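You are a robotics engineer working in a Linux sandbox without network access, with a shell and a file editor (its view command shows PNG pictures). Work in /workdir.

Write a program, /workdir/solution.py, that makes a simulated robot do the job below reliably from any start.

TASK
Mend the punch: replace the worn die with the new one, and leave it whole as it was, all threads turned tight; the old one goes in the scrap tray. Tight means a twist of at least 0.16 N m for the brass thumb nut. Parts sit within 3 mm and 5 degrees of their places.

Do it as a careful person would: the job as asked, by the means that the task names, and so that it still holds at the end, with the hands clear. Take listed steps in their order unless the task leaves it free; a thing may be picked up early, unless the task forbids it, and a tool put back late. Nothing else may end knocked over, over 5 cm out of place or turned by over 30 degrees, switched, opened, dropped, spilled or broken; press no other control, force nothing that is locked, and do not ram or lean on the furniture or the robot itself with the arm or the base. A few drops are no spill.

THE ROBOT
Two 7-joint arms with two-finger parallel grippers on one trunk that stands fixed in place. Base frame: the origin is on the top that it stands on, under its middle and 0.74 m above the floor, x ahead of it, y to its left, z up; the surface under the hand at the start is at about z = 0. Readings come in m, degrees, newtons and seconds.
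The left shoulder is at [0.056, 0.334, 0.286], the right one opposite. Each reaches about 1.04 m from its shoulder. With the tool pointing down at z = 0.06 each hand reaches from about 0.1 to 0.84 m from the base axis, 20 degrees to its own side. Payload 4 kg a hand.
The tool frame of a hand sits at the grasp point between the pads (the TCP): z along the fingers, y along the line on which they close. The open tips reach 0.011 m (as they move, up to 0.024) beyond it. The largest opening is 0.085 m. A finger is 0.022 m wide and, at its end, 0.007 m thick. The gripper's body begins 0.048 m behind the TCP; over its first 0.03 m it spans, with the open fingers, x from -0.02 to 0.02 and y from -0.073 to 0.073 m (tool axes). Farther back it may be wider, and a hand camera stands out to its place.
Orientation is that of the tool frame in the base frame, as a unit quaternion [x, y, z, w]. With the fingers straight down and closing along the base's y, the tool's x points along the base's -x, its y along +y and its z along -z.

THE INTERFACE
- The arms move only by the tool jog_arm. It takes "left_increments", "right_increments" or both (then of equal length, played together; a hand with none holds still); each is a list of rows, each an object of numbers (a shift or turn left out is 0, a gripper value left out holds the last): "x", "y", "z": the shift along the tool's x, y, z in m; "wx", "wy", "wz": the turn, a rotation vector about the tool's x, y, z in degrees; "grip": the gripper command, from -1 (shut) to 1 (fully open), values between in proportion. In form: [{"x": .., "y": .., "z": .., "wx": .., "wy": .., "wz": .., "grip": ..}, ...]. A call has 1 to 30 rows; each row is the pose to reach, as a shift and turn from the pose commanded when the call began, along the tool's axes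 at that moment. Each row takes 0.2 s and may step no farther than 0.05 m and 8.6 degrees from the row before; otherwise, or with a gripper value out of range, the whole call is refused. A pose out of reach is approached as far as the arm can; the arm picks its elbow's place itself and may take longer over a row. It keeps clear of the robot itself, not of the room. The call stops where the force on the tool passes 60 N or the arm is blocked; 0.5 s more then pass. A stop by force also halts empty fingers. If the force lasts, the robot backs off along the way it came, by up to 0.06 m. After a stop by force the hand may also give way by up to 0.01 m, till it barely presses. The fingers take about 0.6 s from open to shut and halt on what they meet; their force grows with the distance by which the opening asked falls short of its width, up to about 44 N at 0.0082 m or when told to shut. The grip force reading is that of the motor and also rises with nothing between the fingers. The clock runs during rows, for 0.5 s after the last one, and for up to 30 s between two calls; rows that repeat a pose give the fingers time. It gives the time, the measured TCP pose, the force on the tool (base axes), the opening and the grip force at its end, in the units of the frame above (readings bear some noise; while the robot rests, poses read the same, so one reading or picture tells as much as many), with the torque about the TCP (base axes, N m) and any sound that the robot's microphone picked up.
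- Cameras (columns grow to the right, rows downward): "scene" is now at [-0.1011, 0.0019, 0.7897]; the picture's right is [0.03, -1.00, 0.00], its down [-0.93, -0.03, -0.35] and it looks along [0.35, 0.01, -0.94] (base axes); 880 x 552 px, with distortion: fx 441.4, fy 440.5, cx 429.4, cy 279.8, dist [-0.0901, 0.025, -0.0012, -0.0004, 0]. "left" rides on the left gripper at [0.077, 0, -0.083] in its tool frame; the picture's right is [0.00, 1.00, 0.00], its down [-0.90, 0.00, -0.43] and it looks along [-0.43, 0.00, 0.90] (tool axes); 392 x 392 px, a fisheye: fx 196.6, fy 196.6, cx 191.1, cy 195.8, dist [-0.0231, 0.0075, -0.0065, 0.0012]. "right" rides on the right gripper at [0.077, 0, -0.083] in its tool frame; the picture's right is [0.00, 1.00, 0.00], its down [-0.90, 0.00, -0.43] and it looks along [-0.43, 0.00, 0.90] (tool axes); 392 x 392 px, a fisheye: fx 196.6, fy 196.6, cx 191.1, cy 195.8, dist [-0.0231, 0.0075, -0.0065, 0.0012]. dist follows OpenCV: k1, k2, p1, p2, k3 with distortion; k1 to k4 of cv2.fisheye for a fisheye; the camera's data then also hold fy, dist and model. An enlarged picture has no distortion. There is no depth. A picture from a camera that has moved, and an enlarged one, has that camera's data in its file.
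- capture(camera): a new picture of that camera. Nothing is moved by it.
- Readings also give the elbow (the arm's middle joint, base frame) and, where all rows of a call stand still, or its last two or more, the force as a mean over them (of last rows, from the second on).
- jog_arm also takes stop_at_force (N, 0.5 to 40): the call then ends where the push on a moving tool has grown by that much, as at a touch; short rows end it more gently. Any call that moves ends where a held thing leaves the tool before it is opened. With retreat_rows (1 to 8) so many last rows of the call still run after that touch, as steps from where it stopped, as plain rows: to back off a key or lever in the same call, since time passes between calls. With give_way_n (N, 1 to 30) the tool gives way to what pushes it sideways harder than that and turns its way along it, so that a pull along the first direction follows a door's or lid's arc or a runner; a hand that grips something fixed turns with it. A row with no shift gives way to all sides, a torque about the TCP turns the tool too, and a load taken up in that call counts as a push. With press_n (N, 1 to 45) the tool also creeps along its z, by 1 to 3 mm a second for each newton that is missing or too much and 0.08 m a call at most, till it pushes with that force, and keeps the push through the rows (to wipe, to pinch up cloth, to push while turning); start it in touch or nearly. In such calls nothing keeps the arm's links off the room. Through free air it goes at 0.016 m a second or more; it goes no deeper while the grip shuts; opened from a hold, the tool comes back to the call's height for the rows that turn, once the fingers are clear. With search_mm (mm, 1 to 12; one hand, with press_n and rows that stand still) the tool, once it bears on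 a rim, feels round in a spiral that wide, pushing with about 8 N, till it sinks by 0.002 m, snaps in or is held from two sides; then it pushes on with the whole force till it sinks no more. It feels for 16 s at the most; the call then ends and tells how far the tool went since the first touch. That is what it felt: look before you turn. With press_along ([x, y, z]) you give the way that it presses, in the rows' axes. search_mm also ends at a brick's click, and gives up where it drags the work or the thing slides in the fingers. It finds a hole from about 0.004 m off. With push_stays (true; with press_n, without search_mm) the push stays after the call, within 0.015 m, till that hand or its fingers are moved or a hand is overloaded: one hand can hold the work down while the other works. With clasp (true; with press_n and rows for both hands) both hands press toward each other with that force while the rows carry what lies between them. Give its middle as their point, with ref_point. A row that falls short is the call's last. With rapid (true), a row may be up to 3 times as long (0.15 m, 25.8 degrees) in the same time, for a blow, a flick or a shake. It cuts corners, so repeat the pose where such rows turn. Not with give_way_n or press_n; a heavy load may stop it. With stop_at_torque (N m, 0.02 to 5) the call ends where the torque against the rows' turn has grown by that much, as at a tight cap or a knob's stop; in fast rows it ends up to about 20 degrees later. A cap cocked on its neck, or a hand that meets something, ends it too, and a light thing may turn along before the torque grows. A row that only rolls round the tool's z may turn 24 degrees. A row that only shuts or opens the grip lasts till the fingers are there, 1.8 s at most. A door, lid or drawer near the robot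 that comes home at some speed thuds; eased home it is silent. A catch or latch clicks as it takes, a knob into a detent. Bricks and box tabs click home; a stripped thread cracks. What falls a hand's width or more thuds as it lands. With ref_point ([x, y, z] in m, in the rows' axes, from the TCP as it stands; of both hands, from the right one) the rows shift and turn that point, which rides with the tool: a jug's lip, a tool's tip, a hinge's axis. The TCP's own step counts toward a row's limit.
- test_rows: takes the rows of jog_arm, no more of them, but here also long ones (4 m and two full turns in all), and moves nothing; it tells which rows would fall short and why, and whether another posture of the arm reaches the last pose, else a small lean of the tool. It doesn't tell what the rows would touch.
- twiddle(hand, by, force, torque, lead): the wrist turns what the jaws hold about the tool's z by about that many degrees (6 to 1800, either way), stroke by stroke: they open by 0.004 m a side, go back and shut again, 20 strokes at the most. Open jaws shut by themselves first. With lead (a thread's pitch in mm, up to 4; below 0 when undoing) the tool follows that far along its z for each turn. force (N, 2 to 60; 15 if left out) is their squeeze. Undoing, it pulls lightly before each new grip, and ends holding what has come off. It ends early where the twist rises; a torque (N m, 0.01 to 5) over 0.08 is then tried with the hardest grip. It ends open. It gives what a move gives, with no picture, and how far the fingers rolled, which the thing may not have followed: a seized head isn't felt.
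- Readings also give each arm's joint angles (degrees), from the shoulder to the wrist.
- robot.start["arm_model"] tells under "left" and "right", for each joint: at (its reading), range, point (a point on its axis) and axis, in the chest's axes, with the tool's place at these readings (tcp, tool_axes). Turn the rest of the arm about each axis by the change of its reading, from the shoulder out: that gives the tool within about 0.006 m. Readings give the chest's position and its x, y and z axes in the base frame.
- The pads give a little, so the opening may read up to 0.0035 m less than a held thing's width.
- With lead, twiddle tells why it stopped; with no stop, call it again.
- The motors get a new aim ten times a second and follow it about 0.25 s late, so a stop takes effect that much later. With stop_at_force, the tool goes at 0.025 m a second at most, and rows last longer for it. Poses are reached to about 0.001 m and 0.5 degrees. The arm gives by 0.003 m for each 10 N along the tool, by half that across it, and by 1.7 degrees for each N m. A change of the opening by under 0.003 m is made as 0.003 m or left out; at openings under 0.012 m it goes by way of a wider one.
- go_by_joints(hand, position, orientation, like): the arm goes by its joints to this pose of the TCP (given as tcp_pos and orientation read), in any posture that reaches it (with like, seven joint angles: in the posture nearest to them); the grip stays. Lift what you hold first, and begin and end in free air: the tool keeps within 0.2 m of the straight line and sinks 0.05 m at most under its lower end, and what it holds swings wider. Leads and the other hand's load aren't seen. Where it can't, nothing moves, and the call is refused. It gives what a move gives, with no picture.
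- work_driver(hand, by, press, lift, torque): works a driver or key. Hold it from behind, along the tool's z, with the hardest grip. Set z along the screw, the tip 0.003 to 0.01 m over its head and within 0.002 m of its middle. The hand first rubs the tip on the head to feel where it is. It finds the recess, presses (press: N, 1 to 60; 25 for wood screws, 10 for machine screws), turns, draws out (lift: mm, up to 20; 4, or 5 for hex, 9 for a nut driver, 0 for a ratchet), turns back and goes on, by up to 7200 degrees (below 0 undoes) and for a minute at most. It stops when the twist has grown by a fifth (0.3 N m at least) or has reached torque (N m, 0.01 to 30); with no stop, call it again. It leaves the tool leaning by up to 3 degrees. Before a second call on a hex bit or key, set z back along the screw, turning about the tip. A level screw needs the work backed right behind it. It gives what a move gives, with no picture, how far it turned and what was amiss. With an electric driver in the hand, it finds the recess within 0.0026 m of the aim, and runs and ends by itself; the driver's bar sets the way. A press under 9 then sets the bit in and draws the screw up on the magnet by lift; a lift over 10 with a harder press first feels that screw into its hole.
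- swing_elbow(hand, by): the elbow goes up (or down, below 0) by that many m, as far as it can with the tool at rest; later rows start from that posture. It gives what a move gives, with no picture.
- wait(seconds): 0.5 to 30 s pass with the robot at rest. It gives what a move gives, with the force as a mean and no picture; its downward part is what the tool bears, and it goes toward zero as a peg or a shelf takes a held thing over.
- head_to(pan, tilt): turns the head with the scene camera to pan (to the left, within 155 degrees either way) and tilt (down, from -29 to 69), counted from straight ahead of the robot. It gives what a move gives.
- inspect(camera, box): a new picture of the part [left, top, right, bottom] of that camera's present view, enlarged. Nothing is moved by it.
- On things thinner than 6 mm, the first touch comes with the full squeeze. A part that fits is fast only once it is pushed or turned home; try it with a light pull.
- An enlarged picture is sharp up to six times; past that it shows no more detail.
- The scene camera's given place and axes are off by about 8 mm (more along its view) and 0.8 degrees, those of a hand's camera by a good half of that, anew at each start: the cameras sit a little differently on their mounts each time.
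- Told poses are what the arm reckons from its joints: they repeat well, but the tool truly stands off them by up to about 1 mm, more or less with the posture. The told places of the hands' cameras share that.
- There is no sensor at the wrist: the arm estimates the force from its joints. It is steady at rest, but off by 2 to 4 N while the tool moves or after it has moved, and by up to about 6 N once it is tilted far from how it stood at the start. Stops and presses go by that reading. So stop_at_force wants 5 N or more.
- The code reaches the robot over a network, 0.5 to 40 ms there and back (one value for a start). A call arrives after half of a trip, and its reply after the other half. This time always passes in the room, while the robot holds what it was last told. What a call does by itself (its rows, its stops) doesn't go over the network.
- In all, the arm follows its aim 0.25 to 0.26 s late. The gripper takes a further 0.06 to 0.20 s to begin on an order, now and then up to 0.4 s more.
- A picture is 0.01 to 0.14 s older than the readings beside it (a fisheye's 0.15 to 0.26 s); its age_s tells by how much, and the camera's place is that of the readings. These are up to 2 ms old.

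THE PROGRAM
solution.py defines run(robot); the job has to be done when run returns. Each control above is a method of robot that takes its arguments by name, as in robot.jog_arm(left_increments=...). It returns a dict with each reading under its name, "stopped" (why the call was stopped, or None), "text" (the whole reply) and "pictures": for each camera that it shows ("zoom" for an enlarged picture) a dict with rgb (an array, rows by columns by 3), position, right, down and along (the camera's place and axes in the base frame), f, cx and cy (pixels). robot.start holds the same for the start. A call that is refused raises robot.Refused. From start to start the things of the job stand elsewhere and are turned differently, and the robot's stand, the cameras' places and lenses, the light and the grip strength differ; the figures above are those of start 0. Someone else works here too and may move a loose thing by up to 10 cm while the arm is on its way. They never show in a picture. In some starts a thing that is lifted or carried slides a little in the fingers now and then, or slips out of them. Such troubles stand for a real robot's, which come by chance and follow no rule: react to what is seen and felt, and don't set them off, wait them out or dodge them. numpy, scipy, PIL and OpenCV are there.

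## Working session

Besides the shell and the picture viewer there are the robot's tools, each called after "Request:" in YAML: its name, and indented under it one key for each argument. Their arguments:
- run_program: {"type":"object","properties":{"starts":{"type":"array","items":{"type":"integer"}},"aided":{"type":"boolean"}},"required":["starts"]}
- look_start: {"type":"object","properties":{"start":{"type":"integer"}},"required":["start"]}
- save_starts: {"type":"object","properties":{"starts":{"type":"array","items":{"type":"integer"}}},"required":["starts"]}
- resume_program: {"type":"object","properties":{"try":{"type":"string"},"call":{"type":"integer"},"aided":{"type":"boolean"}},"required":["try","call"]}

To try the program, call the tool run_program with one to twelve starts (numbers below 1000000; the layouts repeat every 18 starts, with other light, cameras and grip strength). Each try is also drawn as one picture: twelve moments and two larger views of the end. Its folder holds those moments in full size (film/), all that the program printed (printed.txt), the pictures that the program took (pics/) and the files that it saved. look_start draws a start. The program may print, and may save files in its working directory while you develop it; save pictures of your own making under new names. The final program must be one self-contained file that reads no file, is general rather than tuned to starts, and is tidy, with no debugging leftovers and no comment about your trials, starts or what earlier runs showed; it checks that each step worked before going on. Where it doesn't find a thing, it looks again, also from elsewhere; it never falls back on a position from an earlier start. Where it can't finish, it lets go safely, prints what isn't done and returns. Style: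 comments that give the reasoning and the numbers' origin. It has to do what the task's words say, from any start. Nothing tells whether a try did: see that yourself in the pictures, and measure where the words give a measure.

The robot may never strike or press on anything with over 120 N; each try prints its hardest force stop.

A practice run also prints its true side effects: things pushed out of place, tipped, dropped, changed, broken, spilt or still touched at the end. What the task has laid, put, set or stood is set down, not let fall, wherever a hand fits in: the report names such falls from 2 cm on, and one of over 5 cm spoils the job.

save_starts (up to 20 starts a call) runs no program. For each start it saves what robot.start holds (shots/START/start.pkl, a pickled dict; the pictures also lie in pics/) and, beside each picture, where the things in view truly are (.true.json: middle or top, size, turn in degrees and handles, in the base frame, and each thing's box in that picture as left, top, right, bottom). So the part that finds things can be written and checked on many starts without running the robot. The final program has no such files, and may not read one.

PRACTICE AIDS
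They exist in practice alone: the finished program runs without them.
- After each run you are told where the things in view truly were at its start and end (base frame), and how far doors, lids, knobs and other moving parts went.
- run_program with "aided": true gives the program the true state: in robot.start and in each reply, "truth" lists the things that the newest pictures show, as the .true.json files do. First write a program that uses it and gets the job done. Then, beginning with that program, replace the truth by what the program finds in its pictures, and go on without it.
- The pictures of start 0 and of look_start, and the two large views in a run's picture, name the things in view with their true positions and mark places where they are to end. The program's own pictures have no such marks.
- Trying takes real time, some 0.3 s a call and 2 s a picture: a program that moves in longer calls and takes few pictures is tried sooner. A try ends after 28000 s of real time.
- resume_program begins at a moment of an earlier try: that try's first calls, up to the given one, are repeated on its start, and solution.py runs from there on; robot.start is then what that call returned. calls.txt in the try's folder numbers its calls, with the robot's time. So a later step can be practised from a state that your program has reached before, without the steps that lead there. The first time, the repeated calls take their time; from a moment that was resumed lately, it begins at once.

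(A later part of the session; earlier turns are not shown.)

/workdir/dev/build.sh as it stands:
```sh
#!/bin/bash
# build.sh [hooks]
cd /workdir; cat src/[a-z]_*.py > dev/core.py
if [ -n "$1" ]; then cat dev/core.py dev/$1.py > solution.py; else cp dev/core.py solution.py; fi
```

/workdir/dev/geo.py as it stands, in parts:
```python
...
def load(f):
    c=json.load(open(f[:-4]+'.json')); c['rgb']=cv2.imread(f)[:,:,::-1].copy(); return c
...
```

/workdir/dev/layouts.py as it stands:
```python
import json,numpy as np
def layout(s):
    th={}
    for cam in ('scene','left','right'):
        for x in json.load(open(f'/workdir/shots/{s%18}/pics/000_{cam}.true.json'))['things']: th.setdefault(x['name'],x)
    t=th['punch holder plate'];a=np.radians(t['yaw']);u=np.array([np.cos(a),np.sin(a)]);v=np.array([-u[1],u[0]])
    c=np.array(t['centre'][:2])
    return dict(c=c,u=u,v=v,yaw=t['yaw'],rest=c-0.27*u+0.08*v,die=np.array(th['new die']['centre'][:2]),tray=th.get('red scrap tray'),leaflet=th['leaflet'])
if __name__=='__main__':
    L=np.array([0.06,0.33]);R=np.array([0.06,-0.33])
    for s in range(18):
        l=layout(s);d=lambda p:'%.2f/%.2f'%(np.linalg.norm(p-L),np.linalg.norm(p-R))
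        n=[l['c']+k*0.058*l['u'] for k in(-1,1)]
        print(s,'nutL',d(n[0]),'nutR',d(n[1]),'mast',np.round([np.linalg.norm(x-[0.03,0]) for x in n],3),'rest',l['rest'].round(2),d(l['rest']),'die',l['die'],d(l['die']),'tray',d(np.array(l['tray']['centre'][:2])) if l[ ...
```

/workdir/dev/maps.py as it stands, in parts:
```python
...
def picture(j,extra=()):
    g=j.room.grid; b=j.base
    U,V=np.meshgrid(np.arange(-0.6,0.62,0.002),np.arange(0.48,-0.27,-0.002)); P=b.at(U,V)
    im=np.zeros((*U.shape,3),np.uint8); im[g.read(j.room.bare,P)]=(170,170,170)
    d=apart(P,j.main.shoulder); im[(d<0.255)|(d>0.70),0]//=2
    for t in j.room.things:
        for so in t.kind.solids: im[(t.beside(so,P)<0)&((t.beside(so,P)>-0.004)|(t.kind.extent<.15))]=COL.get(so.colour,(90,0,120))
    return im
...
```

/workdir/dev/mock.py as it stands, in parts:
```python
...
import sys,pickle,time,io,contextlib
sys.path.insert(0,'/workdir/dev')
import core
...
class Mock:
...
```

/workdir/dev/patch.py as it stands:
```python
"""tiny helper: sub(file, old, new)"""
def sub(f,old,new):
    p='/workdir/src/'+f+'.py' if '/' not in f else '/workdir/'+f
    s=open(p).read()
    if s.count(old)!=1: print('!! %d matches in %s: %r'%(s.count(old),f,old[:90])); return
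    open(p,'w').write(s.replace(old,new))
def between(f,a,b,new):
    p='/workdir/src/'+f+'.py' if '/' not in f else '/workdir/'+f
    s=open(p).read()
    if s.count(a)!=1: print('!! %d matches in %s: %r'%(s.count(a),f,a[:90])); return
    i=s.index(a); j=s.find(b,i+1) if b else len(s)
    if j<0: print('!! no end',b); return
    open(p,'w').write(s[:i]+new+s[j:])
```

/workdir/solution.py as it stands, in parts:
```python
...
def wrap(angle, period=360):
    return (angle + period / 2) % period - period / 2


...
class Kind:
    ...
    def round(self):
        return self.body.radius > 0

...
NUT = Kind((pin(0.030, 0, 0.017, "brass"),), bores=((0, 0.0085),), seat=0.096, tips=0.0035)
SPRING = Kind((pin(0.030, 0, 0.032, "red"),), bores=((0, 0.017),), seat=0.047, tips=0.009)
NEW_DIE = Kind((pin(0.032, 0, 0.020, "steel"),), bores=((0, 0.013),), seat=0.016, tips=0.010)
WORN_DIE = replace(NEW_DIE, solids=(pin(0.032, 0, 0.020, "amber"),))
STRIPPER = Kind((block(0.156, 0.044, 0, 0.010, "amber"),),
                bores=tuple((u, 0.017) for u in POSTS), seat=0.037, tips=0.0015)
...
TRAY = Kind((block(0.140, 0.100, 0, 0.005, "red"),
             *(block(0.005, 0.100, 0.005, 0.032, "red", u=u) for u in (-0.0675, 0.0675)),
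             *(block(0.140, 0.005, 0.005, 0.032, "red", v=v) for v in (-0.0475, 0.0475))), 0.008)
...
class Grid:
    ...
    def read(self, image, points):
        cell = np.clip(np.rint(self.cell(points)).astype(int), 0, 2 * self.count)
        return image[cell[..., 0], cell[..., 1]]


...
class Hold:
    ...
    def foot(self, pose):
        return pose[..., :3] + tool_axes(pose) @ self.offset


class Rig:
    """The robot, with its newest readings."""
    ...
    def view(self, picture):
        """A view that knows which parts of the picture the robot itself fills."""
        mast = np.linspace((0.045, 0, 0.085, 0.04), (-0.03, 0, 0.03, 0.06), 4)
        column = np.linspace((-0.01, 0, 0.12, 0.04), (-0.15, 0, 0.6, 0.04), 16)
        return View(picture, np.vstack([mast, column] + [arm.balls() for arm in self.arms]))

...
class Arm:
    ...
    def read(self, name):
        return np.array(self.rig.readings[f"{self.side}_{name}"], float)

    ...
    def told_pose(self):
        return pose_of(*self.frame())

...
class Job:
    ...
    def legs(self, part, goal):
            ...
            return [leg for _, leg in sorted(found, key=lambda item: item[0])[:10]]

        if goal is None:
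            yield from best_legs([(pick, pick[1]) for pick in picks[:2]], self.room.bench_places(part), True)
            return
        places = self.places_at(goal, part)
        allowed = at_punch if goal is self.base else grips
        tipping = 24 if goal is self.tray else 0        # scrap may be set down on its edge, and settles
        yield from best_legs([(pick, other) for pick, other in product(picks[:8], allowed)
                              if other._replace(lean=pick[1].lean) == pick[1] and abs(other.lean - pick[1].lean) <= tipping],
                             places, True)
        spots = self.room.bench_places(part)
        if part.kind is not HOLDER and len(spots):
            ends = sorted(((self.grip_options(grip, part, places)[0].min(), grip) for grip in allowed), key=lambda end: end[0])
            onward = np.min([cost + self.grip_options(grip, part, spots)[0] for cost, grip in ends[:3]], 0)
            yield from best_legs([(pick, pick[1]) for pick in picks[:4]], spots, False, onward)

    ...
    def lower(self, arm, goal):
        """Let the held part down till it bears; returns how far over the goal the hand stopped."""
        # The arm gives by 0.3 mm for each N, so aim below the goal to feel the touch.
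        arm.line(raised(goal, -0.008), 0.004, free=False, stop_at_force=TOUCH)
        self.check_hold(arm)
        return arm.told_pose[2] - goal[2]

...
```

```bash
cd /workdir; cat > /tmp/p.py <<'EOF'
import sys; sys.path.insert(0,'/workdir/dev')
from patch import *
sub('e_job','product(picks[:8], allowed)','product(picks, allowed)')
EOF
python3 /tmp/p.py
cat > dev/hooks.py <<'EOF'


# ---- dev hooks
def _hook():
    import sys, pickle, time, traceback, functools
    G = globals()
    np.set_printoptions(precision=4, suppress=True, linewidth=250)
    log = open('log.txt', 'w', buffering=1)
    S = dict(n=0, t=0.0, truth=None, depth=0, pic=0)
    KN = {id(v): k for k, v in G.items() if isinstance(v, Kind)}
    TN = dict(NUT='brass thumb nut', SPRING='red urethane spring', NEW_DIE='new die', WORN_DIE='worn die', STRIPPER='yellow stripper plate',
              HOLDER='punch holder plate', TRAY='red scrap tray')
    rec = open('views.pkl', 'wb')

    def P(*a):
        print('%4d %6.1f ' % (S['n'], S['t']) + ' ' * S['depth'], *a, file=log)

    def tprint(*a, **k):
        if 'file' in k:
            return _print(*a, **k)
        P('PRINT', *a); _print('%d:' % S['n'], *a)
    import builtins
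    _print = builtins.print
    G['print'] = tprint
    call = Rig.call

    def logged(self, control, **k):
        r = call(self, control, **k)
        S['n'] += 1; S['t'] = r.get('time_s', S['t'])
        if r.get('pictures'):
            S['truth'] = r.get('truth'); S['pic'] = S['n']
            for p in r['pictures'].values():
                p['n'] = S['n']; p['truth'] = r.get('truth')
        side = k.get('hand') or ('left' if 'left_increments' in k else 'right' if 'right_increments' in k else None)
        if side:
            a = self.arms[side == 'right']; rows = k.get(side + '_increments', ())
            opt = {x: y for x, y in k.items() if 'incr' not in x and x != 'hand'}
            P('.', control[:5], side[0], len(rows), opt or '', 'p', a.told_pose[:3], 'y%.1f l%.1f' % tuple(a.told_pose[3:]), 'w%.4f' % a.opening,
              'F', a.read('force').round(1), 'Tz%.2f' % a.read('torque')[2], 'J7 %.0f' % a.read('joint angles')[6],
              ('STOP ' + str(r['stopped'])[:110]) if r['stopped'] else '', 'REACH' if 'out of reach' in r['text'] else '',
              ' | '.join(l for l in r['text'].split('\n') if 'sound' in l.lower() or 'heard' in l.lower()), r['text'][:400].replace('\n', ' | ') if control == 'twiddle' or 'search_mm' in k else '')
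        return r
    Rig.call = logged

    def miss(thing, truth):
        name = TN.get(KN.get(id(thing.kind)))
        c = [t for t in truth or () if t.get('name') == name and 'centre' in t]
        if not c:
            return ''
        t = min(c, key=lambda t: np.hypot(*(np.array(t['centre'][:2]) - thing.foot[:2])))
        top = thing.foot[2] + max(s.high for s in thing.kind.solids)
        return 'miss mm %s top %.1f tilt %s' % ((1000 * (thing.foot[:2] - t['centre'][:2])).round(1), 1000 * (top - t['foot_top_z'][1]), t.get('tilt')) + \
            ('' if thing.kind.round else ' yaw %.1f' % wrap(thing.yaw - t['yaw'], 90))

    def seeing(name):
        f = G[name]

        @functools.wraps(f)
        def w(view, thing, *a, **k):
            r = f(view, thing, *a, **k)
            kn = KN.get(id(thing.kind))
            pickle.dump(dict(f=name, pic=view.picture, spheres=view.spheres, eye=view.eye, axes=view.axes, grey=view.grey,
                             kind=kn, name=thing.name, foot=thing.foot, yaw=thing.yaw, args=a), rec); rec.flush()
            rs = r if isinstance(r, list) else [r]
            P('SEE', name, 'pic', view.picture.get('n'), thing.name, 'reach', a[:1], 'scores', ['%.2f' % x[0] for x in rs[:3]],
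              *(('at', rs[0][1].foot, 'moved mm', (1000 * (rs[0][1].foot - thing.foot)).round(1), 'dyaw %.1f' % (rs[0][1].yaw - thing.yaw), miss(rs[0][1], view.picture.get('truth')))
                if rs and rs[0][1] is not None else ('NONE; guess', miss(thing, view.picture.get('truth')))))
            return r
        G[name] = w
    for name in ('find_by_edges', 'find_in_hand', 'find_by_colour'):
        seeing(name)

    def step(name):
        f = getattr(Job, name)

        def w(self, *a, **k):
            P('>', name, *[x.name if isinstance(x, Thing) else x.side if isinstance(x, Arm) else '' for x in a]); S['depth'] += 1
            try:
                r = f(self, *a, **k)
                if isinstance(r, Leg):
                    P('LEG', r.grip.arm.side, r.grip.lean, 'pick', r.pick, 'put', r.put, 'last', r.last)
                if name == 'calibrate':
                    P('MOUNT', a[0].mount, [miss(m, S['truth']) for m in a[1]])
                if name == 'survey':
                    P('ROOM', [(t.name, t.foot.round(3).tolist(), round(float(t.yaw), 1)) for t in self.room.things], self.sweeps.values())
                return r
            except Exception as e:
                P('! %s in %s: %s' % (type(e).__name__, name, e)); raise
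            finally:
                S['depth'] -= 1
        setattr(Job, name, w)
    for name in ('survey calibrate search move choose_leg take fit set_down find_again unscrew screw_on park overview').split():
        if hasattr(Job, name):
            step(name)
    real = G['run']

    def run(robot):
        t = time.process_time()
        for p in robot.start['pictures'].values():
            p['n'] = 0; p['truth'] = robot.start.get('truth')
        try:
            real(robot)
        except Exception:
            P(traceback.format_exc()); _print(traceback.format_exc()[-600:])
        _print('END sim %.0f calls %d cpu %.0f' % (S['t'], S['n'], time.process_time() - t))
    return run


_real_run = run


def run(robot):
    globals()['run'] = _real_run
    _hook()(robot)
EOF
dev/build.sh hooks; export OMP_NUM_THREADS=1; python3 dev/mock.py 15 | cut -c1-400
cat > /tmp/t.py <<'EOF'
import sys,os; sys.path[:0]=['/workdir','/workdir/dev']; os.makedirs('/tmp/h',exist_ok=True); os.chdir('/tmp/h')
import solution; sys.modules['core']=solution
import mock
solution.run(mock.Mock(int(sys.argv[1])))
EOF
python3 /tmp/t.py 8; head -50 /tmp/h/log.txt | cut -c1-200; python3 -c "
import json;print(json.load(open('/workdir/shots/8/pics/000_scene.true.json')))" | cut -c1-1500
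```

```text
15  nut l0(-0.14,-0.11)  nut l0(-0.18,-0.02)  hol l0(-0.27,0.08)  spr l0(-0.14,-0.18)  spr l0(-0.30,0.20)  str l0(-0.40,0.24)  die l0(-0.14,0.09)*  die r0(0.30,-0.09)there is no way to carry the new die; trying again
there is no way to carry the new die; trying again
there is no way to carry the new die; trying again
there is no way to carry the new die; trying again
there is no way to carry the new die; trying again
there is no way to carry the new die; trying again
there is no way to carry the new die; trying again
there is no way to carry the new die; trying again
there is no way to carry the new die; trying again
there is no way to carry the new die; trying again
TROUBLE the new die could not be moved
 | sim 448 calls 227 pics 34 cpu 90
END sim 745 calls 359 cpu 12
   0    0.0  > survey
   0    0.0   SEE find_by_colour pic 0 punch reach (0.6,) scores ['0.54'] at [0.178 0.102 0.   ] moved mm [-122.  102.    0.] dyaw 3.0 
   0    0.0   > park left
   1    6.5    . jog_a l 30  p [0.1848 0.6229 0.3868] y20.8 l0.0 w0.0850 F [0. 0. 0.] Tz0.00 J7 134    
   2    9.6    . jog_a l 13  p [0.0599 0.6301 0.36  ] y90.0 l0.0 w0.0850 F [0. 0. 0.] Tz0.00 J7 134    
   2    9.6   > park right
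   3   16.1    . jog_a r 30  p [ 0.2789 -0.5859  0.36  ] y-6.9 l0.0 w0.0850 F [0. 0. 0.] Tz-0.02 J7 136    
   4   19.4    . jog_a r 14  p [ 0.0599 -0.6299  0.36  ] y-90.0 l-0.0 w0.0850 F [0. 0. 0.] Tz-0.02 J7 136    
   7   19.9   SEE find_by_colour pic 7 punch reach (0.6,) scores ['0.54'] at [0.178 0.102 0.   ] moved mm [-122.  102.    0.] dyaw 3.0 
   7   19.9   SEE find_by_colour pic 7 rest reach (0.35,) scores ['0.71'] at [0.24 0.38 0.  ] moved mm [ 62. 278.   0.] dyaw 0.0 
   7   19.9   > overview right  
   7   19.9    > park left
   8   26.4    . jog_a r 30  p [0.1506 0.0268 0.28  ] y70.0 l0.0 w0.0850 F [0. 0. 0.] Tz-0.02 J7 136    
   9   27.1    . jog_a r 1  p [0.1506 0.0268 0.28  ] y70.0 l0.0 w0.0850 F [0. 0. 0.] Tz-0.02 J7 136    
  11   27.6   SEE find_by_colour pic 11 punch reach (0.04,) scores ['0.87'] at [0.17  0.096 0.   ] moved mm [-8. -6.  0.] dyaw 0.0 
  11   27.6   > calibrate right 
  11   27.6    > park left
  12   29.9    . jog_a r 9  p [0.124  0.0574 0.283 ] y40.0 l-0.0 w0.0850 F [0. 0. 0.] Tz-0.02 J7 136    
  14   30.4    SEE find_by_edges pic 14 nut reach (0.035,) scores ['0.94', '0.27', '0.24'] at [0.167  0.1539 0.096 ] moved mm [ 0.  -0.1  0. ] dyaw 0.0 
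  14   30.4    SEE find_by_edges pic 14 nut reach (0.012,) scores ['0.97', '0.26', '0.25'] at [0.1731 0.0381 0.096 ] moved mm [0.  0.1 0. ] dyaw -0.0 
  14   30.4    > park left
  15   34.5    . jog_a r 18  p [0.147  0.1153 0.168 ] y-40.0 l-0.0 w0.0850 F [0. 0. 0.] Tz-0.02 J7 136    
  17   35.0    SEE find_by_edges pic 17 nut reach (0.012,) scores ['0.97', '0.39', '0.24'] at [0.1669 0.154  0.096 ] moved mm [-0.1  0.1  0. ] dyaw -0.0 
  17   35.0    SEE find_by_edges pic 17 nut reach (0.012,) scores ['0.96', '0.30', '0.26'] at [0.173  0.0381 0.096 ] moved mm [-0. -0.  0.] dyaw -0.0 
  17   35.0    > park left
  18   39.7    . jog_a r 21  p [0.1648 0.0665 0.168 ] y80.0 l-0.0 w0.0850 F [0. 0. 0.] Tz-0.02 J7 136    
  20   40.2    SEE find_by_edges pic 20 nut reach (0.012,) scores ['0.99', '0.28', '0.27'] at [0.1669 0.1539 0.096 ] moved mm [-0.1 -0.   0. ] dyaw 0.0 
  20   40.2    SEE find_by_edges pic 20 nut reach (0.012,) scores ['0.96', '0.37', '0.26'] at [0.173 0.038 0.096] moved mm [-0.1 -0.1  0. ] dyaw -0.0 
  20   40.2    > park left
  21   44.5    . jog_a r 19  p [0.1995 0.1012 0.168 ] y190.0 l0.0 w0.0850 F [0. 0. 0.] Tz-0.02 J7 136    
  23   45.0    SEE find_by_edges pic 23 nut reach (0.012,) scores ['0.96', '0.34', '0.25'] at [0.1669 0.154  0.096 ] moved mm [-0.  0.  0.] dyaw -0.0 
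  23   45.0    SEE find_by_edges pic 23 nut reach (0.012,) scores ['0.96', '0.21', '0.21'] at [0.173  0.0381 0.096 ] moved mm [-0.1 -0.   0. ] dyaw -0.0 
  23   45.0    > park left
  24   46.7    . jog_a r 6  p [0.1995 0.1012 0.283 ] y190.0 l0.0 w0.0850 F [0. 0. 0.] Tz-0.02 J7 136    
  26   47.2    SEE find_by_edges pic 26 nut reach (0.012,) scores ['0.96', '0.27', '0.27'] at [0.1669 0.1539 0.096 ] moved mm [-0. -0.  0.] dyaw -0.0 
  26   47.2    SEE find_by_edges pic 26 nut reach (0.012,) scores ['0.96', '0.32', '0.25'] at [0.173  0.0382 0.096 ] moved mm [-0.   0.1  0. ] dyaw 0.0 
  26   47.2    MOUNT [ 0.      0.     -0.0001 -0.0001 -0.0002 -0.    ] ['', '']
  26   47.2   SEE find_by_colour pic 7 rest reach (0.35,) scores ['0.71'] at [0.232 0.374 0.   ] moved mm [ 62. 278.   0.] dyaw 0.0 
  26   47.2   SEE find_by_colour pic 7 scrap tray reach (0.5,) scores ['0.75'] at [ 0.244 -0.19   0.   ] moved mm [  74. -286.    0.] dyaw -3.0 
  26   47.2   SEE find_by_edges pic 7 new die reach (0.5,) scores ['0.86', '0.51', '0.51'] at [0.2569 0.0201 0.    ] moved mm [ 86.9 -75.9   0. ] dyaw -0.0 
  26   47.2   > search rest 
  26   47.2    > overview right 
  26   47.2     > park left
  27   51.7     . jog_a r 20  p [0.232 0.294 0.22 ] y90.0 l0.0 w0.0850 F [0. 0. 0.] Tz-0.02 J7 136    
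  29   52.2    SEE find_by_colour pic 29 rest reach (0.25,) scores ['0.98'] at [0.236 0.37  0.   ] moved mm [ 4. -4.  0.] dyaw 0.0 
  29   52.2   ROOM [('mast', [0.0, 0.0, 0.0], 0.0), ('pedestal', [0.06, 0.33, 0.0], 0.0), ('pedestal', [0.06, -0.33, 0.0], 0.0), ('punch', [0.17, 0.096, 0.0], -87.0), ('worn die', [0.17, 0.096, 0.016]
  29   52.2  > move right nut 
  29   52.2   > choose_leg right nut 
  29   52.2    > park left
  29   52.2    LEG right 0 pick [  0.173    0.0381   0.1231 345.       0.    ] put [ 0.02    0.135   0.0271 90.      0.    ] last True
{'time_s': 0.0, 'things': [{'name': 'new die', 'centre': [0.259, 0.018, 0.01], 'size': [0.032, 0.032, 0.02], 'yaw': -8.0, 'tilt': 0, 'foot_top_z': [0.0, 0.02], 'box': [405, 258, 423, 279]}, {'name': 'yellow stripper plate', 'centre': [0.17, 0.096, 0.042], 'size': [0.156, 0.044, 0.01], 'yaw': -87.0, 'tilt': 0, 'foot_top_z': [0.037, 0.047], 'box': [320, 297, 415, 324]}, {'name': 'red urethane spring', 'centre': [0.168, 0.153, 0.063], 'size': [0.03, 0.03, 0.032], 'yaw': -87.0, 'tilt': 0, 'foot_top_z': [0.047, 0.079]}, {'name': 'red urethane spring', 'centre': [0.173, 0.038, 0.063], 'size': [0.03, 0.03, 0.032], 'yaw': -87.0, 'tilt': 0, 'foot_top_z': [0.047, 0.079]}, {'name': 'punch holder plate', 'centre': [0.17, 0.096, 0.082], 'size': [0.156, 0.048, 0.082], 'yaw': -87.0, 'tilt': 0, 'foot_top_z': [0.041, 0.123], 'box': [313, 281, 414, 317]}, {'name': 'brass thumb nut', 'centre': [0.168, 0.153, 0.104], 'size': [0.03, 0.03, 0.017], 'yaw': -87.0, 'tilt': 0, 'foot_top_z': [0.096, 0.113], 'box': [315, 286, 335, 306]}, {'name': 'brass thumb nut', 'centre': [0.173, 0.038, 0.104], 'size': [0.03, 0.03, 0.017], 'yaw': -87.0, 'tilt': 0, 'foot_top_z': [0.096, 0.113], 'box': [390, 282, 410, 302]}, {'name': 'scrap tray', 'top': [0.245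, -0.191, 0.005], 'size': [0.13, 0.09], 'yaw': -87.0}, {'name': 'leaflet', 'centre': [0.46, 0.107, 0.133], 'size': [0.42, 0.193, 0.265], 'yaw': -76.0, 'tilt': 0, 'foot_top_z': [0.0, 0.265], 'box': [207, 41, 485, 244]}, {'name': 'red scrap tray', 'centre': [0.245, 
```

Request:
run_program:
  starts: [8,9,10,0]
  aided: true

```text
start 8: the program ran to its end; ended at 844 s after 401 calls; force stops 0; side effects: none; picture: runs/015_start8/film.png
truly, at the start (base frame, m): new die middle [0.259, 0.018, 0.01], turned -8.0 degrees; yellow stripper plate middle [0.17, 0.096, 0.042], turned -87.0 degrees; red urethane spring middle [0.168, 0.153, 0.063], turned -87.0 degrees; red urethane spring middle [0.173, 0.038, 0.063], turned -87.0 degrees; punch holder plate middle [0.17, 0.096, 0.082], turned -87.0 degrees; brass thumb nut middle [0.168, 0.153, 0.104], turned -87.0 degrees; brass thumb nut middle [0.173, 0.038, 0.104], turned -87.0 degrees; scrap tray top [0.245, -0.191, 0.005], turned -87.0 degrees; leaflet middle [0.46, 0.107, 0.133], turned -76.0 degrees; red scrap tray middle [0.245, -0.191, 0.016], turned -87.0 degrees
truly, at the end (base frame, m): new die middle [0.171, 0.095, 0.026], turned 66.0 degrees; yellow stripper plate middle [0.171, 0.095, 0.042], turned -87.0 degrees; red urethane spring middle [0.167, 0.154, 0.063], turned -88.0 degrees; red urethane spring middle [0.173, 0.038, 0.063], turned -41.0 degrees; punch holder plate middle [0.171, 0.096, 0.082], turned -87.0 degrees; brass thumb nut middle [0.168, 0.153, 0.104], turned 85.0 degrees; brass thumb nut middle [0.173, 0.038, 0.104], turned 86.0 degrees; worn die middle [0.245, -0.193, 0.015], turned -150.0 degrees; scrap tray top [0.245, -0.191, 0.005], turned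 -87.0 degrees
END sim 844 calls 377 cpu 13

start 9: the program ran to its end; ended at 848 s after 398 calls; force stops 0; side effects: none; picture: runs/015_start9/film.png
truly, at the start (base frame, m): new die middle [0.267, -0.028, 0.01], turned 15.0 degrees; yellow stripper plate middle [0.174, 0.097, 0.042], turned -84.0 degrees; red urethane spring middle [0.168, 0.155, 0.063], turned -84.0 degrees; red urethane spring middle [0.181, 0.04, 0.063], turned -84.0 degrees; punch holder plate middle [0.174, 0.097, 0.082], turned -84.0 degrees; brass thumb nut middle [0.168, 0.155, 0.104], turned -84.0 degrees; brass thumb nut middle [0.181, 0.04, 0.104], turned -84.0 degrees; scrap tray top [0.266, -0.184, 0.005], turned -84.0 degrees; leaflet middle [0.466, 0.148, 0.133], turned -82.0 degrees; red scrap tray middle [0.266, -0.184, 0.016], turned -84.0 degrees; ear defenders middle [0.552, -0.404, 0.041], turned -74.0 degrees
truly, at the end (base frame, m): new die middle [0.175, 0.097, 0.026], turned -1.0 degrees; yellow stripper plate middle [0.175, 0.097, 0.042], turned -84.0 degrees; red urethane spring middle [0.181, 0.04, 0.063], turned -83.0 degrees; punch holder plate middle [0.174, 0.098, 0.082], turned -84.0 degrees; brass thumb nut middle [0.168, 0.155, 0.104], turned -95.0 degrees; brass thumb nut middle [0.181, 0.04, 0.104], turned 70.0 degrees; worn die middle [0.281, -0.187, 0.015], turned -157.0 degrees; scrap tray top [0.266, -0.184, 0.005], turned -84.0 degrees
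END sim 848 calls 374 cpu 13

start 10: the program ran to its end; ended at 968 s after 879 calls; force stops 0; side effects: die nut0 on the floor; picture: runs/015_start10/film.png
truly, at the start (base frame, m): new die middle [0.126, -0.069, 0.01], turned 58.0 degrees; yellow stripper plate middle [0.139, 0.119, 0.042], turned -77.0 degrees; red urethane spring middle [0.126, 0.175, 0.063], turned -77.0 degrees; red urethane spring middle [0.153, 0.063, 0.063], turned -77.0 degrees; punch holder plate middle [0.139, 0.119, 0.082], turned -77.0 degrees; brass thumb nut middle [0.126, 0.175, 0.104], turned -77.0 degrees; brass thumb nut middle [0.153, 0.063, 0.104], turned -77.0 degrees; scrap tray top [0.265, -0.149, 0.005], turned -77.0 degrees; leaflet middle [0.395, 0.109, 0.133], turned -77.0 degrees; red scrap tray middle [0.265, -0.149, 0.016], turned -77.0 degrees
truly, at the end (base frame, m): 
108: the right hand was stopped on its way; trying again
300: the left nut is not in the fingers; trying again
332: the left nut was not found; trying again
337: the left nut is not where it was; trying again
371: the left nut was not found; trying again
376: the left nut is not where it was; trying again
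412: the left nut was not found; trying again
417: the left nut is not where it was; trying again
451: the left nut was not found; trying again
456: the left nut is not where it was; trying again
490: the left nut was not found; trying again
Traceback (most recent call last):
  File "solution.py", line 1498, in run
    real(robot)
    ~~~~^^^^^^^
  File "solution.py", line 1396, in run
    Job(robot).run()
    ~~~~~~~~~~~~~~^^
  File "solution.py", line 1391, in run
    self.move(part, self.base)
    ~~~~~~~~~^^^^^^^^^^^^^^^^^
  File "solution.py", line 1475, in w
    r = f(self, *a, **k)
  File "solution.py", line 1312, in move
    raise Trouble(f"the {part.name} could not be moved")
<run_path>.Trouble: the left nut could not be moved

END sim 963 calls 490 cpu 80

start 0: the program ran to its end; ended at 976 s after 480 calls; force stops 0; side effects: none; picture: runs/015_start0/film.png
truly, at the start (base frame, m): new die middle [0.045, -0.131, 0.01], turned -87.0 degrees; yellow stripper plate middle [0.143, 0.107, 0.042], turned -88.0 degrees; red urethane spring middle [0.141, 0.165, 0.063], turned -88.0 degrees; red urethane spring middle [0.145, 0.049, 0.063], turned -88.0 degrees; punch holder plate middle [0.143, 0.107, 0.082], turned -88.0 degrees; brass thumb nut middle [0.141, 0.165, 0.104], turned -88.0 degrees; brass thumb nut middle [0.145, 0.049, 0.104], turned -88.0 degrees; scrap tray top [0.214, -0.18, 0.005], turned -88.0 degrees; leaflet middle [0.397, 0.177, 0.133], turned -94.0 degrees; red scrap tray middle [0.214, -0.18, 0.016], turned -88.0 degrees
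truly, at the end (base frame, m): new die middle [0.143, 0.107, 0.026], turned 80.0 degrees; yellow stripper plate middle [0.143, 0.107, 0.042], turned -88.0 degrees; red urethane spring middle [0.141, 0.165, 0.063], turned -90.0 degrees; red urethane spring middle [0.145, 0.049, 0.063], turned -88.0 degrees; punch holder plate middle [0.143, 0.108, 0.082], turned -88.0 degrees; brass thumb nut middle [0.141, 0.165, 0.104], turned 85.0 degrees; brass thumb nut middle [0.145, 0.049, 0.104], turned 85.0 degrees; worn die middle [0.217, -0.18, 0.015], turned -148.0 degrees; scrap tray top [0.214, -0.18, 0.005], turned -88.0 degrees
201: the new die is not in the fingers; trying again
END sim 976 calls 439 cpu 20
```

```bash
cd /workdir; grep -E "SEE|MOUNT|!|PRINT|twidd" runs/015_start8/log.txt | sed -e 's/find_by_//' -e 's/at \[[^]]*\]//' -e "s/'//g" -e 's/  */ /g' | cut -c1-420
```

```text
 0 0.0 SEE colour pic 0 punch reach (0.6,) scores [0.54] moved mm [-122. 102. 0.] dyaw 3.0 
 7 23.7 SEE colour pic 7 punch reach (0.6,) scores [0.48] moved mm [-124. 106. 0.] dyaw 3.0 
 7 23.7 SEE colour pic 7 rest reach (0.35,) scores [0.47] moved mm [ 62. 274. 0.] dyaw 0.0 
 11 34.0 SEE colour pic 11 punch reach (0.04,) scores [-inf] NONE; guess 
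 14 37.6 SEE edges pic 14 nut reach (0.035,) scores [0.84, 0.32, 0.31] moved mm [ -2.7 -13.8 0. ] dyaw 0.0 miss mm [ 2.3 -2.9] top 0.0 tilt 0
 14 37.6 SEE edges pic 14 nut reach (0.012,) scores [0.80, 0.38, 0.35] moved mm [ -3.2 -13.4 0. ] dyaw 0.0 miss mm [ 2.9 -3.4] top 0.0 tilt 0
 17 42.9 SEE edges pic 17 nut reach (0.012,) scores [0.84, 0.42, 0.36] moved mm [-3.1 -0.4 0. ] dyaw 0.0 miss mm [-0.9 -3.2] top 0.0 tilt 0
 17 42.9 SEE edges pic 17 nut reach (0.012,) scores [0.73, 0.34, 0.33] moved mm [-3.6 1.3 0. ] dyaw -0.0 miss mm [-0.8 -2.4] top 0.0 tilt 0
 20 48.7 SEE edges pic 20 nut reach (0.012,) scores [0.95, 0.34, 0.31] moved mm [0.2 0.8 0. ] dyaw -0.0 miss mm [0.7 0.3] top 0.0 tilt 0
 20 48.7 SEE edges pic 20 nut reach (0.012,) scores [0.82, 0.37, 0.33] moved mm [0.4 1.4 0. ] dyaw 0.0 miss mm [1.4 0.1] top 0.0 tilt 0
 24 56.3 SEE edges pic 24 nut reach (0.012,) scores [0.68, 0.39, 0.35] moved mm [ 0.2 -0.1 0. ] dyaw -0.0 miss mm [ 0.4 -0. ] top 0.0 tilt 0
 24 56.3 SEE edges pic 24 nut reach (0.012,) scores [0.68, 0.39, 0.35] moved mm [ 0.7 -0.6 0. ] dyaw 0.0 miss mm [ 1.4 -1.4] top 0.0 tilt 0
 27 59.3 SEE edges pic 27 nut reach (0.012,) scores [0.78, 0.35, 0.34] moved mm [ 0.4 -0.1 0. ] dyaw 0.0 miss mm [ 0.7 -0.2] top 0.0 tilt 0
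 27 59.3 SEE edges pic 27 nut reach (0.012,) scores [0.81, 0.36, 0.35] moved mm [ 0.3 -0.5 0. ] dyaw 0.0 miss mm [ 1.3 -1.4] top 0.0 tilt 0
 27 59.3 MOUNT [-0.0026 0.0012 -0.0024 0.002 -0.001 -0.0029] [miss mm [ 0.3 -0.1] top 0.0 tilt 0, miss mm [ 1.2 -0.9] top 0.0 tilt 0]
 27 59.3 SEE colour pic 7 rest reach (0.35,) scores [0.48] moved mm [ 62. 274. 0.] dyaw 0.0 
 27 59.3 SEE colour pic 7 scrap tray reach (0.5,) scores [0.75] moved mm [ 74. -288. 0.] dyaw -3.0 
 27 59.3 SEE edges pic 7 new die reach (0.5,) scores [0.84, 0.51, 0.49] moved mm [ 87.1 -78.7 0. ] dyaw 0.0 miss mm [-0.7 -1.7] top 0.0 tilt 0
 30 66.2 SEE colour pic 30 rest reach (0.25,) scores [0.62] moved mm [ 4. -2. 0.] dyaw 1.0 
 34 73.4 SEE edges pic 34 right nut reach (0.025,) scores [0.82, 0.33, 0.22] moved mm [-0.2 0. 0. ] dyaw -0.0 miss mm [ 1. -0.9] top 0.0 tilt 0
 74 186.6 SEE edges pic 74 right nut reach (0.025,) scores [0.78, 0.32, 0.20] moved mm [0.3 0.3 0. ] dyaw 0.0 miss mm [ 0.7 -0.3] top 0.0 tilt 0
 78 193.2 SEE edges pic 78 left nut reach (0.025,) scores [0.82, 0.30] moved mm [-0. -0.3 0. ] dyaw -0.0 miss mm [ 0.3 -0.3] top 0.0 tilt 0
 118 314.3 SEE edges pic 118 left nut reach (0.025,) scores [0.79, 0.31] moved mm [0.8 0.4 0. ] dyaw 0.0 miss mm [ 1.1 -0.9] top 0.0 tilt 0
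 122 319.2 SEE edges pic 122 holder plate reach (0.025,) scores [0.92, 0.44, 0.44] moved mm [-0.1 -0.5 0. ] dyaw 0.1 miss mm [ 1.1 -1.5] top 0.0 tilt 0 yaw -0.1
 132 336.1 SEE edges pic 132 holder plate reach (0.025,) scores [0.86, 0.40, 0.39] moved mm [0.1 0.3 0. ] dyaw 0.0 miss mm [ 0.5 -0.9] top -1.0 tilt 0 yaw -0.1
 136 342.4 SEE edges pic 136 right spring reach (0.025,) scores [0.64, 0.29, 0.29] moved mm [-0.1 0.3 0. ] dyaw -0.0 miss mm [ 1.1 -0.6] top 0.0 tilt 0
 146 358.0 SEE edges pic 146 right spring reach (0.025,) scores [0.90, 0.37, 0.30] moved mm [-0.1 -0.1 0. ] dyaw -0.0 miss mm [-0.1 -1. ] top 0.0 tilt 0
 150 363.5 SEE edges pic 150 left spring reach (0.025,) scores [0.62, 0.37, 0.32] moved mm [-0.2 0.3 0. ] dyaw -0.0 miss mm [1.1 0.2] top 0.0 tilt 0
 160 379.3 SEE edges pic 160 left spring reach (0.025,) scores [0.90, 0.37, 0.19] moved mm [0.2 0.2 0. ] dyaw 0.0 miss mm [ 0.7 -0.6] top 0.0 tilt 0
 164 384.4 SEE edges pic 164 stripper plate reach (0.025,) scores [0.67, 0.55, 0.43] moved mm [-0.1 0.1 0. ] dyaw 0.1 miss mm [ 1.1 -0.9] top 0.0 tilt 0 yaw 0.0
 174 403.3 SEE edges pic 174 stripper plate reach (0.025,) scores [0.94, 0.46, 0.40] moved mm [0.2 0.1 0. ] dyaw 0.1 miss mm [-0.3 -0.7] top 0.0 tilt 0 yaw 0.2
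 178 409.2 SEE edges pic 178 worn die reach (0.025,) scores [0.88, 0.40] moved mm [ 0.1 -0. 0. ] dyaw 0.0 miss mm [ 1.4 -1. ] top 0.0 tilt 0
 185 419.4 SEE colour pic 185 scrap tray reach (0.15,) scores [0.86] moved mm [0. 2. 0.] dyaw 1.0 miss mm [ 0.2 -0. ] top 0.0 tilt 0 yaw -2.0
 191 427.3 SEE edges pic 191 worn die reach (0.025,) scores [0.81] moved mm [2. 0.4 0. ] dyaw 0.0 miss mm [ 0.3 -0.1] top 0.0 tilt 0
 195 431.7 SEE edges pic 195 new die reach (0.025,) scores [0.66, 0.33, 0.24] moved mm [0.8 1.2 0. ] dyaw -0.0 miss mm [ 0.2 -0.5] top 0.0 tilt 0
 202 441.0 SEE find_in_hand pic 202 new die reach () scores [0.64] moved mm [-0.5 -2.2 -3. ] dyaw -0.0 miss mm [-0.1 -2.3] top -2.7 tilt 0
 207 446.0 SEE find_in_hand pic 207 new die reach () scores [0.53] moved mm [0.3 1.8 2.6] dyaw 0.0 miss mm [ 0.8 -1.5] top -0.5 tilt 1
 214 459.2 SEE edges pic 214 new die reach (0.025,) scores [0.80] moved mm [-0.1 -0.1 0. ] dyaw -0.0 miss mm [ 0.2 -0.1] top 0.0 tilt 0
 218 465.0 SEE edges pic 218 stripper plate reach (0.025,) scores [0.92, 0.44, 0.39] moved mm [-0.2 0. 0. ] dyaw -0.1 miss mm [-0.5 -0.7] top 0.0 tilt 0 yaw 0.2
 225 477.3 SEE find_in_hand pic 225 stripper plate reach () scores [0.84] moved mm [ 0.4 0.1 -4.5] dyaw -0.0 miss mm [ 0.4 -0.3] top -0.6 tilt 0 yaw -0.1
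 231 486.4 SEE edges pic 231 stripper plate reach (0.025,) scores [0.68, 0.55, 0.41] moved mm [-0. -0.1 0. ] dyaw -0.0 miss mm [ 0.2 -0.1] top 0.0 tilt 0 yaw -0.1
 235 491.5 SEE edges pic 235 left spring reach (0.025,) scores [0.89, 0.40, 0.21] moved mm [ 0.1 -0.1 0. ] dyaw 0.0 miss mm [ 0.8 -0.8] top 0.0 tilt 0
 242 500.9 SEE find_in_hand pic 242 left spring reach () scores [0.80] moved mm [ 0.2 -1.7 -2. ] dyaw 0.0 miss mm [ 0.4 -1.9] top -2.1 tilt 1
 248 509.6 SEE edges pic 248 left spring reach (0.025,) scores [0.63, 0.38, 0.35] moved mm [-0. 1. 0.] dyaw -0.0 miss mm [ 1.3 -0.1] top 0.0 tilt 0
 252 515.0 SEE edges pic 252 right spring reach (0.025,) scores [0.90, 0.34, 0.26] moved mm [ 0. -0.2 0. ] dyaw 0.0 miss mm [-0.1 -1.2] top 0.0 tilt 0
 259 525.0 SEE find_in_hand pic 259 right spring reach () scores [0.81] moved mm [-0.3 -1. -3. ] dyaw -0.0 miss mm [ 0.6 -1.9] top -1.8 tilt 0
 265 533.8 SEE edges pic 265 right spring reach (0.025,) scores [0.63, 0.28, 0.27] moved mm [-0. 0.9 0. ] dyaw -0.0 miss mm [ 1.1 -0. ] top 0.0 tilt 0
 269 539.2 SEE edges pic 269 holder plate reach (0.025,) scores [0.86, 0.39, 0.38] moved mm [-0.4 0.2 0. ] dyaw -0.1 miss mm [ 0.2 -0.8] top -1.0 tilt 0 yaw -0.1
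 276 550.5 SEE find_in_hand pic 276 holder plate reach () scores [0.57] moved mm [-0.1 -0. -1.9] dyaw -0.0 miss mm [ 1.1 -0.5] top -3.4 tilt 0 yaw 0.1
 282 557.7 SEE edges pic 282 holder plate reach (0.025,) scores [0.88, 0.46, 0.44] moved mm [ 0.3 -0. 0. ] dyaw -0.0 miss mm [ 0.5 -1.1] top 0.0 tilt 0 yaw -0.1
 286 563.4 SEE edges pic 286 left nut reach (0.025,) scores [0.80, 0.31] moved mm [-0.1 0. 0. ] dyaw 0.0 miss mm [ 1. -0.9] top 0.0 tilt 0
 294 575.8 SEE find_in_hand pic 294 left nut reach () scores [0.51] moved mm [ 3.5 -0.8 -4. ] dyaw 0.0 miss mm [ 4.5 -1.1] top -4.6 tilt 0
 324 689.6 . twidd r 0 {by: 90, lead: 1.25, torque: 0.35} p [0.1683 0.1532 0.1235] y48.4 l0.1 w0.0444 F [ 0.8 -0.7 1. ] Tz-0.06 J7 -30 STOP the twist at the wrist rose to the torque asked for time_s: 689.6 | left_tcp_pos: [0.0606, 0.63, 0.3609] | left_orientation: [0.709, 0.705, 0.001, 0.0] | left_force: [1.0, 0.8, 0.8] | left_mean force: [0.91, 0.68, 0.73] | left_torque: [-0.14, 0.07, 0.19] | left_gripper_width: 0.0
 328 692.5 SEE edges pic 328 left nut reach (0.025,) scores [0.84, 0.37, 0.32] moved mm [ 0.1 -0.1 0. ] dyaw -0.0 miss mm [ 0.4 -0.2] top 0.0 tilt 0
 332 697.2 SEE edges pic 332 right nut reach (0.025,) scores [0.76, 0.33, 0.32] moved mm [-0.1 0. 0. ] dyaw 0.0 miss mm [ 0.5 -0.3] top 0.0 tilt 0
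 339 708.0 SEE find_in_hand pic 339 right nut reach () scores [0.50] moved mm [ 3.7 -0.6 -3.9] dyaw -0.0 miss mm [ 4.4 -1.1] top -3.8 tilt 0
 371 832.3 . twidd r 0 {by: 90, lead: 1.25, torque: 0.35} p [0.174 0.0371 0.1238] y48.4 l0.3 w0.0455 F [ 1. -0.6 -0.5] Tz-0.07 J7 -31 STOP the twist at the wrist rose to the torque asked for time_s: 832.3 | left_tcp_pos: [0.0606, 0.63, 0.3609] | left_orientation: [0.709, 0.705, 0.001, 0.0] | left_force: [1.3, 0.6, 0.8] | left_mean force: [1.16, 0.67, 0.86] | left_torque: [-0.13, 0.1, 0.2] | left_gripper_width: 0.0851
 375 835.1 SEE edges pic 375 right nut reach (0.025,) scores [0.84, 0.27, 0.26] moved mm [-0.1 -0.1 0. ] dyaw 0.0 miss mm [ 1.1 -1. ] top 0.0 tilt 0
```

```bash
cd /workdir; awk '($1>=103 && $1<=112) || ($1>=288 && $1<=308)' runs/015_start10/log.txt | sed -e 's/find_by_//' -e "s/'//g" -e 's/  */ /g' | grep -v "> park" | cut -c1-250; sed -n 1,12p runs/015_start10/calls.txt | cut -c1-200
```

```text
 103 280.9 . jog_a r 2 p [0.1274 0.1757 0.1303] y180.1 l-0.1 w0.0296 F [ 2.8 -2.3 2. ] Tz-0.09 J7 73 
 104 285.5 . jog_a r 14 p [0.1255 0.1755 0.1302] y-0.1 l-0.2 w0.0296 F [-0.4 -2.4 1.6] Tz-0.15 J7 -60 
 105 288.6 . jog_a r 12 p [0.1273 0.176 0.131 ] y180.3 l-0.0 w0.0296 F [ 1.6 -1.1 0.8] Tz-0.05 J7 69 
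 106 290.0 . jog_a r 4 p [0.1254 0.1765 0.1367] y180.0 l0.0 w0.0296 F [-0.6 -0.3 1.5] Tz-0.19 J7 69 
 107 291.3 . jog_a r 4 p [0.1258 0.1756 0.1668] y180.0 l0.0 w0.0296 F [-0.1 1.8 -0.6] Tz-0.19 J7 71 
 107 291.3 > set_down left nut 
 108 295.3 . jog_a r 22 p [-0.039 0.2527 0.1672] y168.2 l0.0 w0.0296 F [-0.4 0.1 1.4] Tz-0.06 J7 61 REACH 
 108 295.3 ! Trouble in set_down: the right hand was stopped on its way
 108 295.3 PRINT the right hand was stopped on its way; trying again
 108 295.3 > choose_leg left nut 
 108 295.3 LEG right 0 pick None put [ -0.055 0.24 0.0271 165. 0. ] last True
 108 295.3 > set_down left nut 
 109 298.2 . jog_a r 9 p [-0.0553 0.2396 0.057 ] y164.9 l0.1 w0.0296 F [-1. 0.4 0.5] Tz-0.04 J7 59 
 110 300.9 . jog_a r 10 {stop_at_force: 8} p [-0.0549 0.2403 0.0272] y164.9 l0.1 w0.0296 F [-0.9 -0.1 2.5] Tz-0.06 J7 59 STOP stopped in row 10 (right hand): the force on the tool changed by as much as was asked; the commanded pose now 
 111 302.0 . jog_a r 1 p [-0.0549 0.2403 0.0271] y164.9 l0.1 w0.0464 F [-1.1 0.6 1.8] Tz-0.06 J7 59 
 112 303.1 . jog_a r 3 p [-0.0548 0.2399 0.0777] y164.9 l0.2 w0.0464 F [-0.5 1.7 0. ] Tz-0.22 J7 59 
 288 582.3 . jog_a r 1 p [0.1408 0.1149 0.1033] y103.3 l24.1 w0.0647 F [-0.4 0.7 1.8] Tz-0.17 J7 46 
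 289 583.4 . jog_a r 3 p [0.1407 0.1147 0.153 ] y103.3 l24.1 w0.0647 F [-0.2 0.8 1.1] Tz-0.32 J7 44 
 291 584.4 SEE edges pic 291 holder plate reach (0.025,) scores [0.85, 0.42, 0.41] at [0.1398 0.1193 0.079 ] moved mm [ 0.1 -0.4 0. ] dyaw 0.0 miss mm [ 0.8 -0.7] top 0.0 tilt 0 yaw 0.4
 291 584.4 > move left nut punch
 291 584.4 > choose_leg left nut punch
 291 584.4 LEG right 0 pick [ -0.0563 0.2407 0.0271 164.9396 0. ] put [ 0.1263 0.1762 0.1231 180. 0. ] last True
 291 584.4 > take left nut 
 292 586.2 . jog_a r 1 p [0.1405 0.1145 0.1537] y103.3 l24.1 w0.0456 F [-0.1 2.3 1.9] Tz-0.21 J7 44 
 293 593.0 . jog_a r 27 p [-0.0563 0.2412 0.0765] y164.9 l-0.2 w0.0456 F [-0.2 1.8 1.8] Tz-0.11 J7 60 
 295 594.1 SEE edges pic 295 left nut reach (0.025,) scores [0.74, 0.31, 0.21] at [-0.0558 0.2415 0. ] moved mm [0.5 0.8 0. ] dyaw -0.0 miss mm [1.2 1.5] top 0.0 tilt 0
 296 595.1 . jog_a r 2 p [-0.0557 0.2415 0.0481] y164.8 l-0.2 w0.0456 F [-1.4 0.3 1.8] Tz0.08 J7 61 
 297 596.6 . jog_a r 5 {stop_at_force: 10} p [-0.0556 0.2415 0.0275] y164.9 l-0.2 w0.0456 F [0.5 1. 1.6] Tz-0.04 J7 61 
 298 597.7 . jog_a r 1 p [-0.0552 0.2417 0.0278] y164.9 l0.2 w0.0296 F [-0.2 1.7 0.7] Tz-0.13 J7 61 
 299 599.2 . jog_a r 4 p [-0.0556 0.2416 0.0578] y164.9 l0.2 w0.0296 F [0. 1.1 1.3] Tz-0.30 J7 61 
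 299 599.2 > fit left nut 
 300 601.5 . jog_a r 29 p [-0.0556 0.2415 0.2051] y164.9 l0.2 w0.0000 F [0.7 0.6 1.5] Tz-0.17 J7 65 STOP stopped in row 7 (right hand): the held thing left the tool; the commanded pose is now the measured one heard: thud 
 300 601.5 ! Lost in fit: the left nut is not in the fingers
 300 601.5 PRINT the left nut is not in the fingers; trying again
 300 601.5 > find_again left nut
 301 602.7 . jog_a r 1 p [-0.0556 0.2418 0.2054] y164.9 l0.2 w0.0464 F [0.6 0.6 1.7] Tz-0.17 J7 65 heard: thud, thud, thud 
 302 603.8 . jog_a r 3 p [-0.0562 0.2418 0.2559] y164.8 l0.2 w0.0464 F [0. 0.7 2.9] Tz-0.22 J7 65 
 304 604.8 SEE edges pic 304 left nut reach (0.03,) scores [] NONE; guess 
 304 604.8 > search left nut 
 304 604.8 > overview right 
 305 607.4 . jog_a r 10 p [-0.0038 0.1796 0.2186] y129.9 l0.1 w0.0464 F [0. 1.1 1. ] Tz0.03 J7 38 
 307 608.5 SEE edges pic 307 left nut reach (0.25,) scores [0.95, 0.37] at [-0.0118 0.1524 0. ] moved mm [ 44.2 -89.3 0. ] dyaw -0.0 
 307 608.5 > overview right 
 308 612.2 . jog_a r 15 p [0.0545 0.1237 0.2204] y200.0 l-0.1 w0.0464 F [-0.4 2. 1.8] Tz-0.12 J7 107 
1 1.5 s test_rows
2 5.6 s jog_arm
3 5.7 s test_rows
4 12.3 s jog_arm
5 15.9 s jog_arm
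6 17.2 s head_to
7 18.2 s wait
8 18.2 s capture
9 20.3 s test_rows
10 27.0 s jog_arm
11 27.7 s jog_arm
12 28.8 s wait
```

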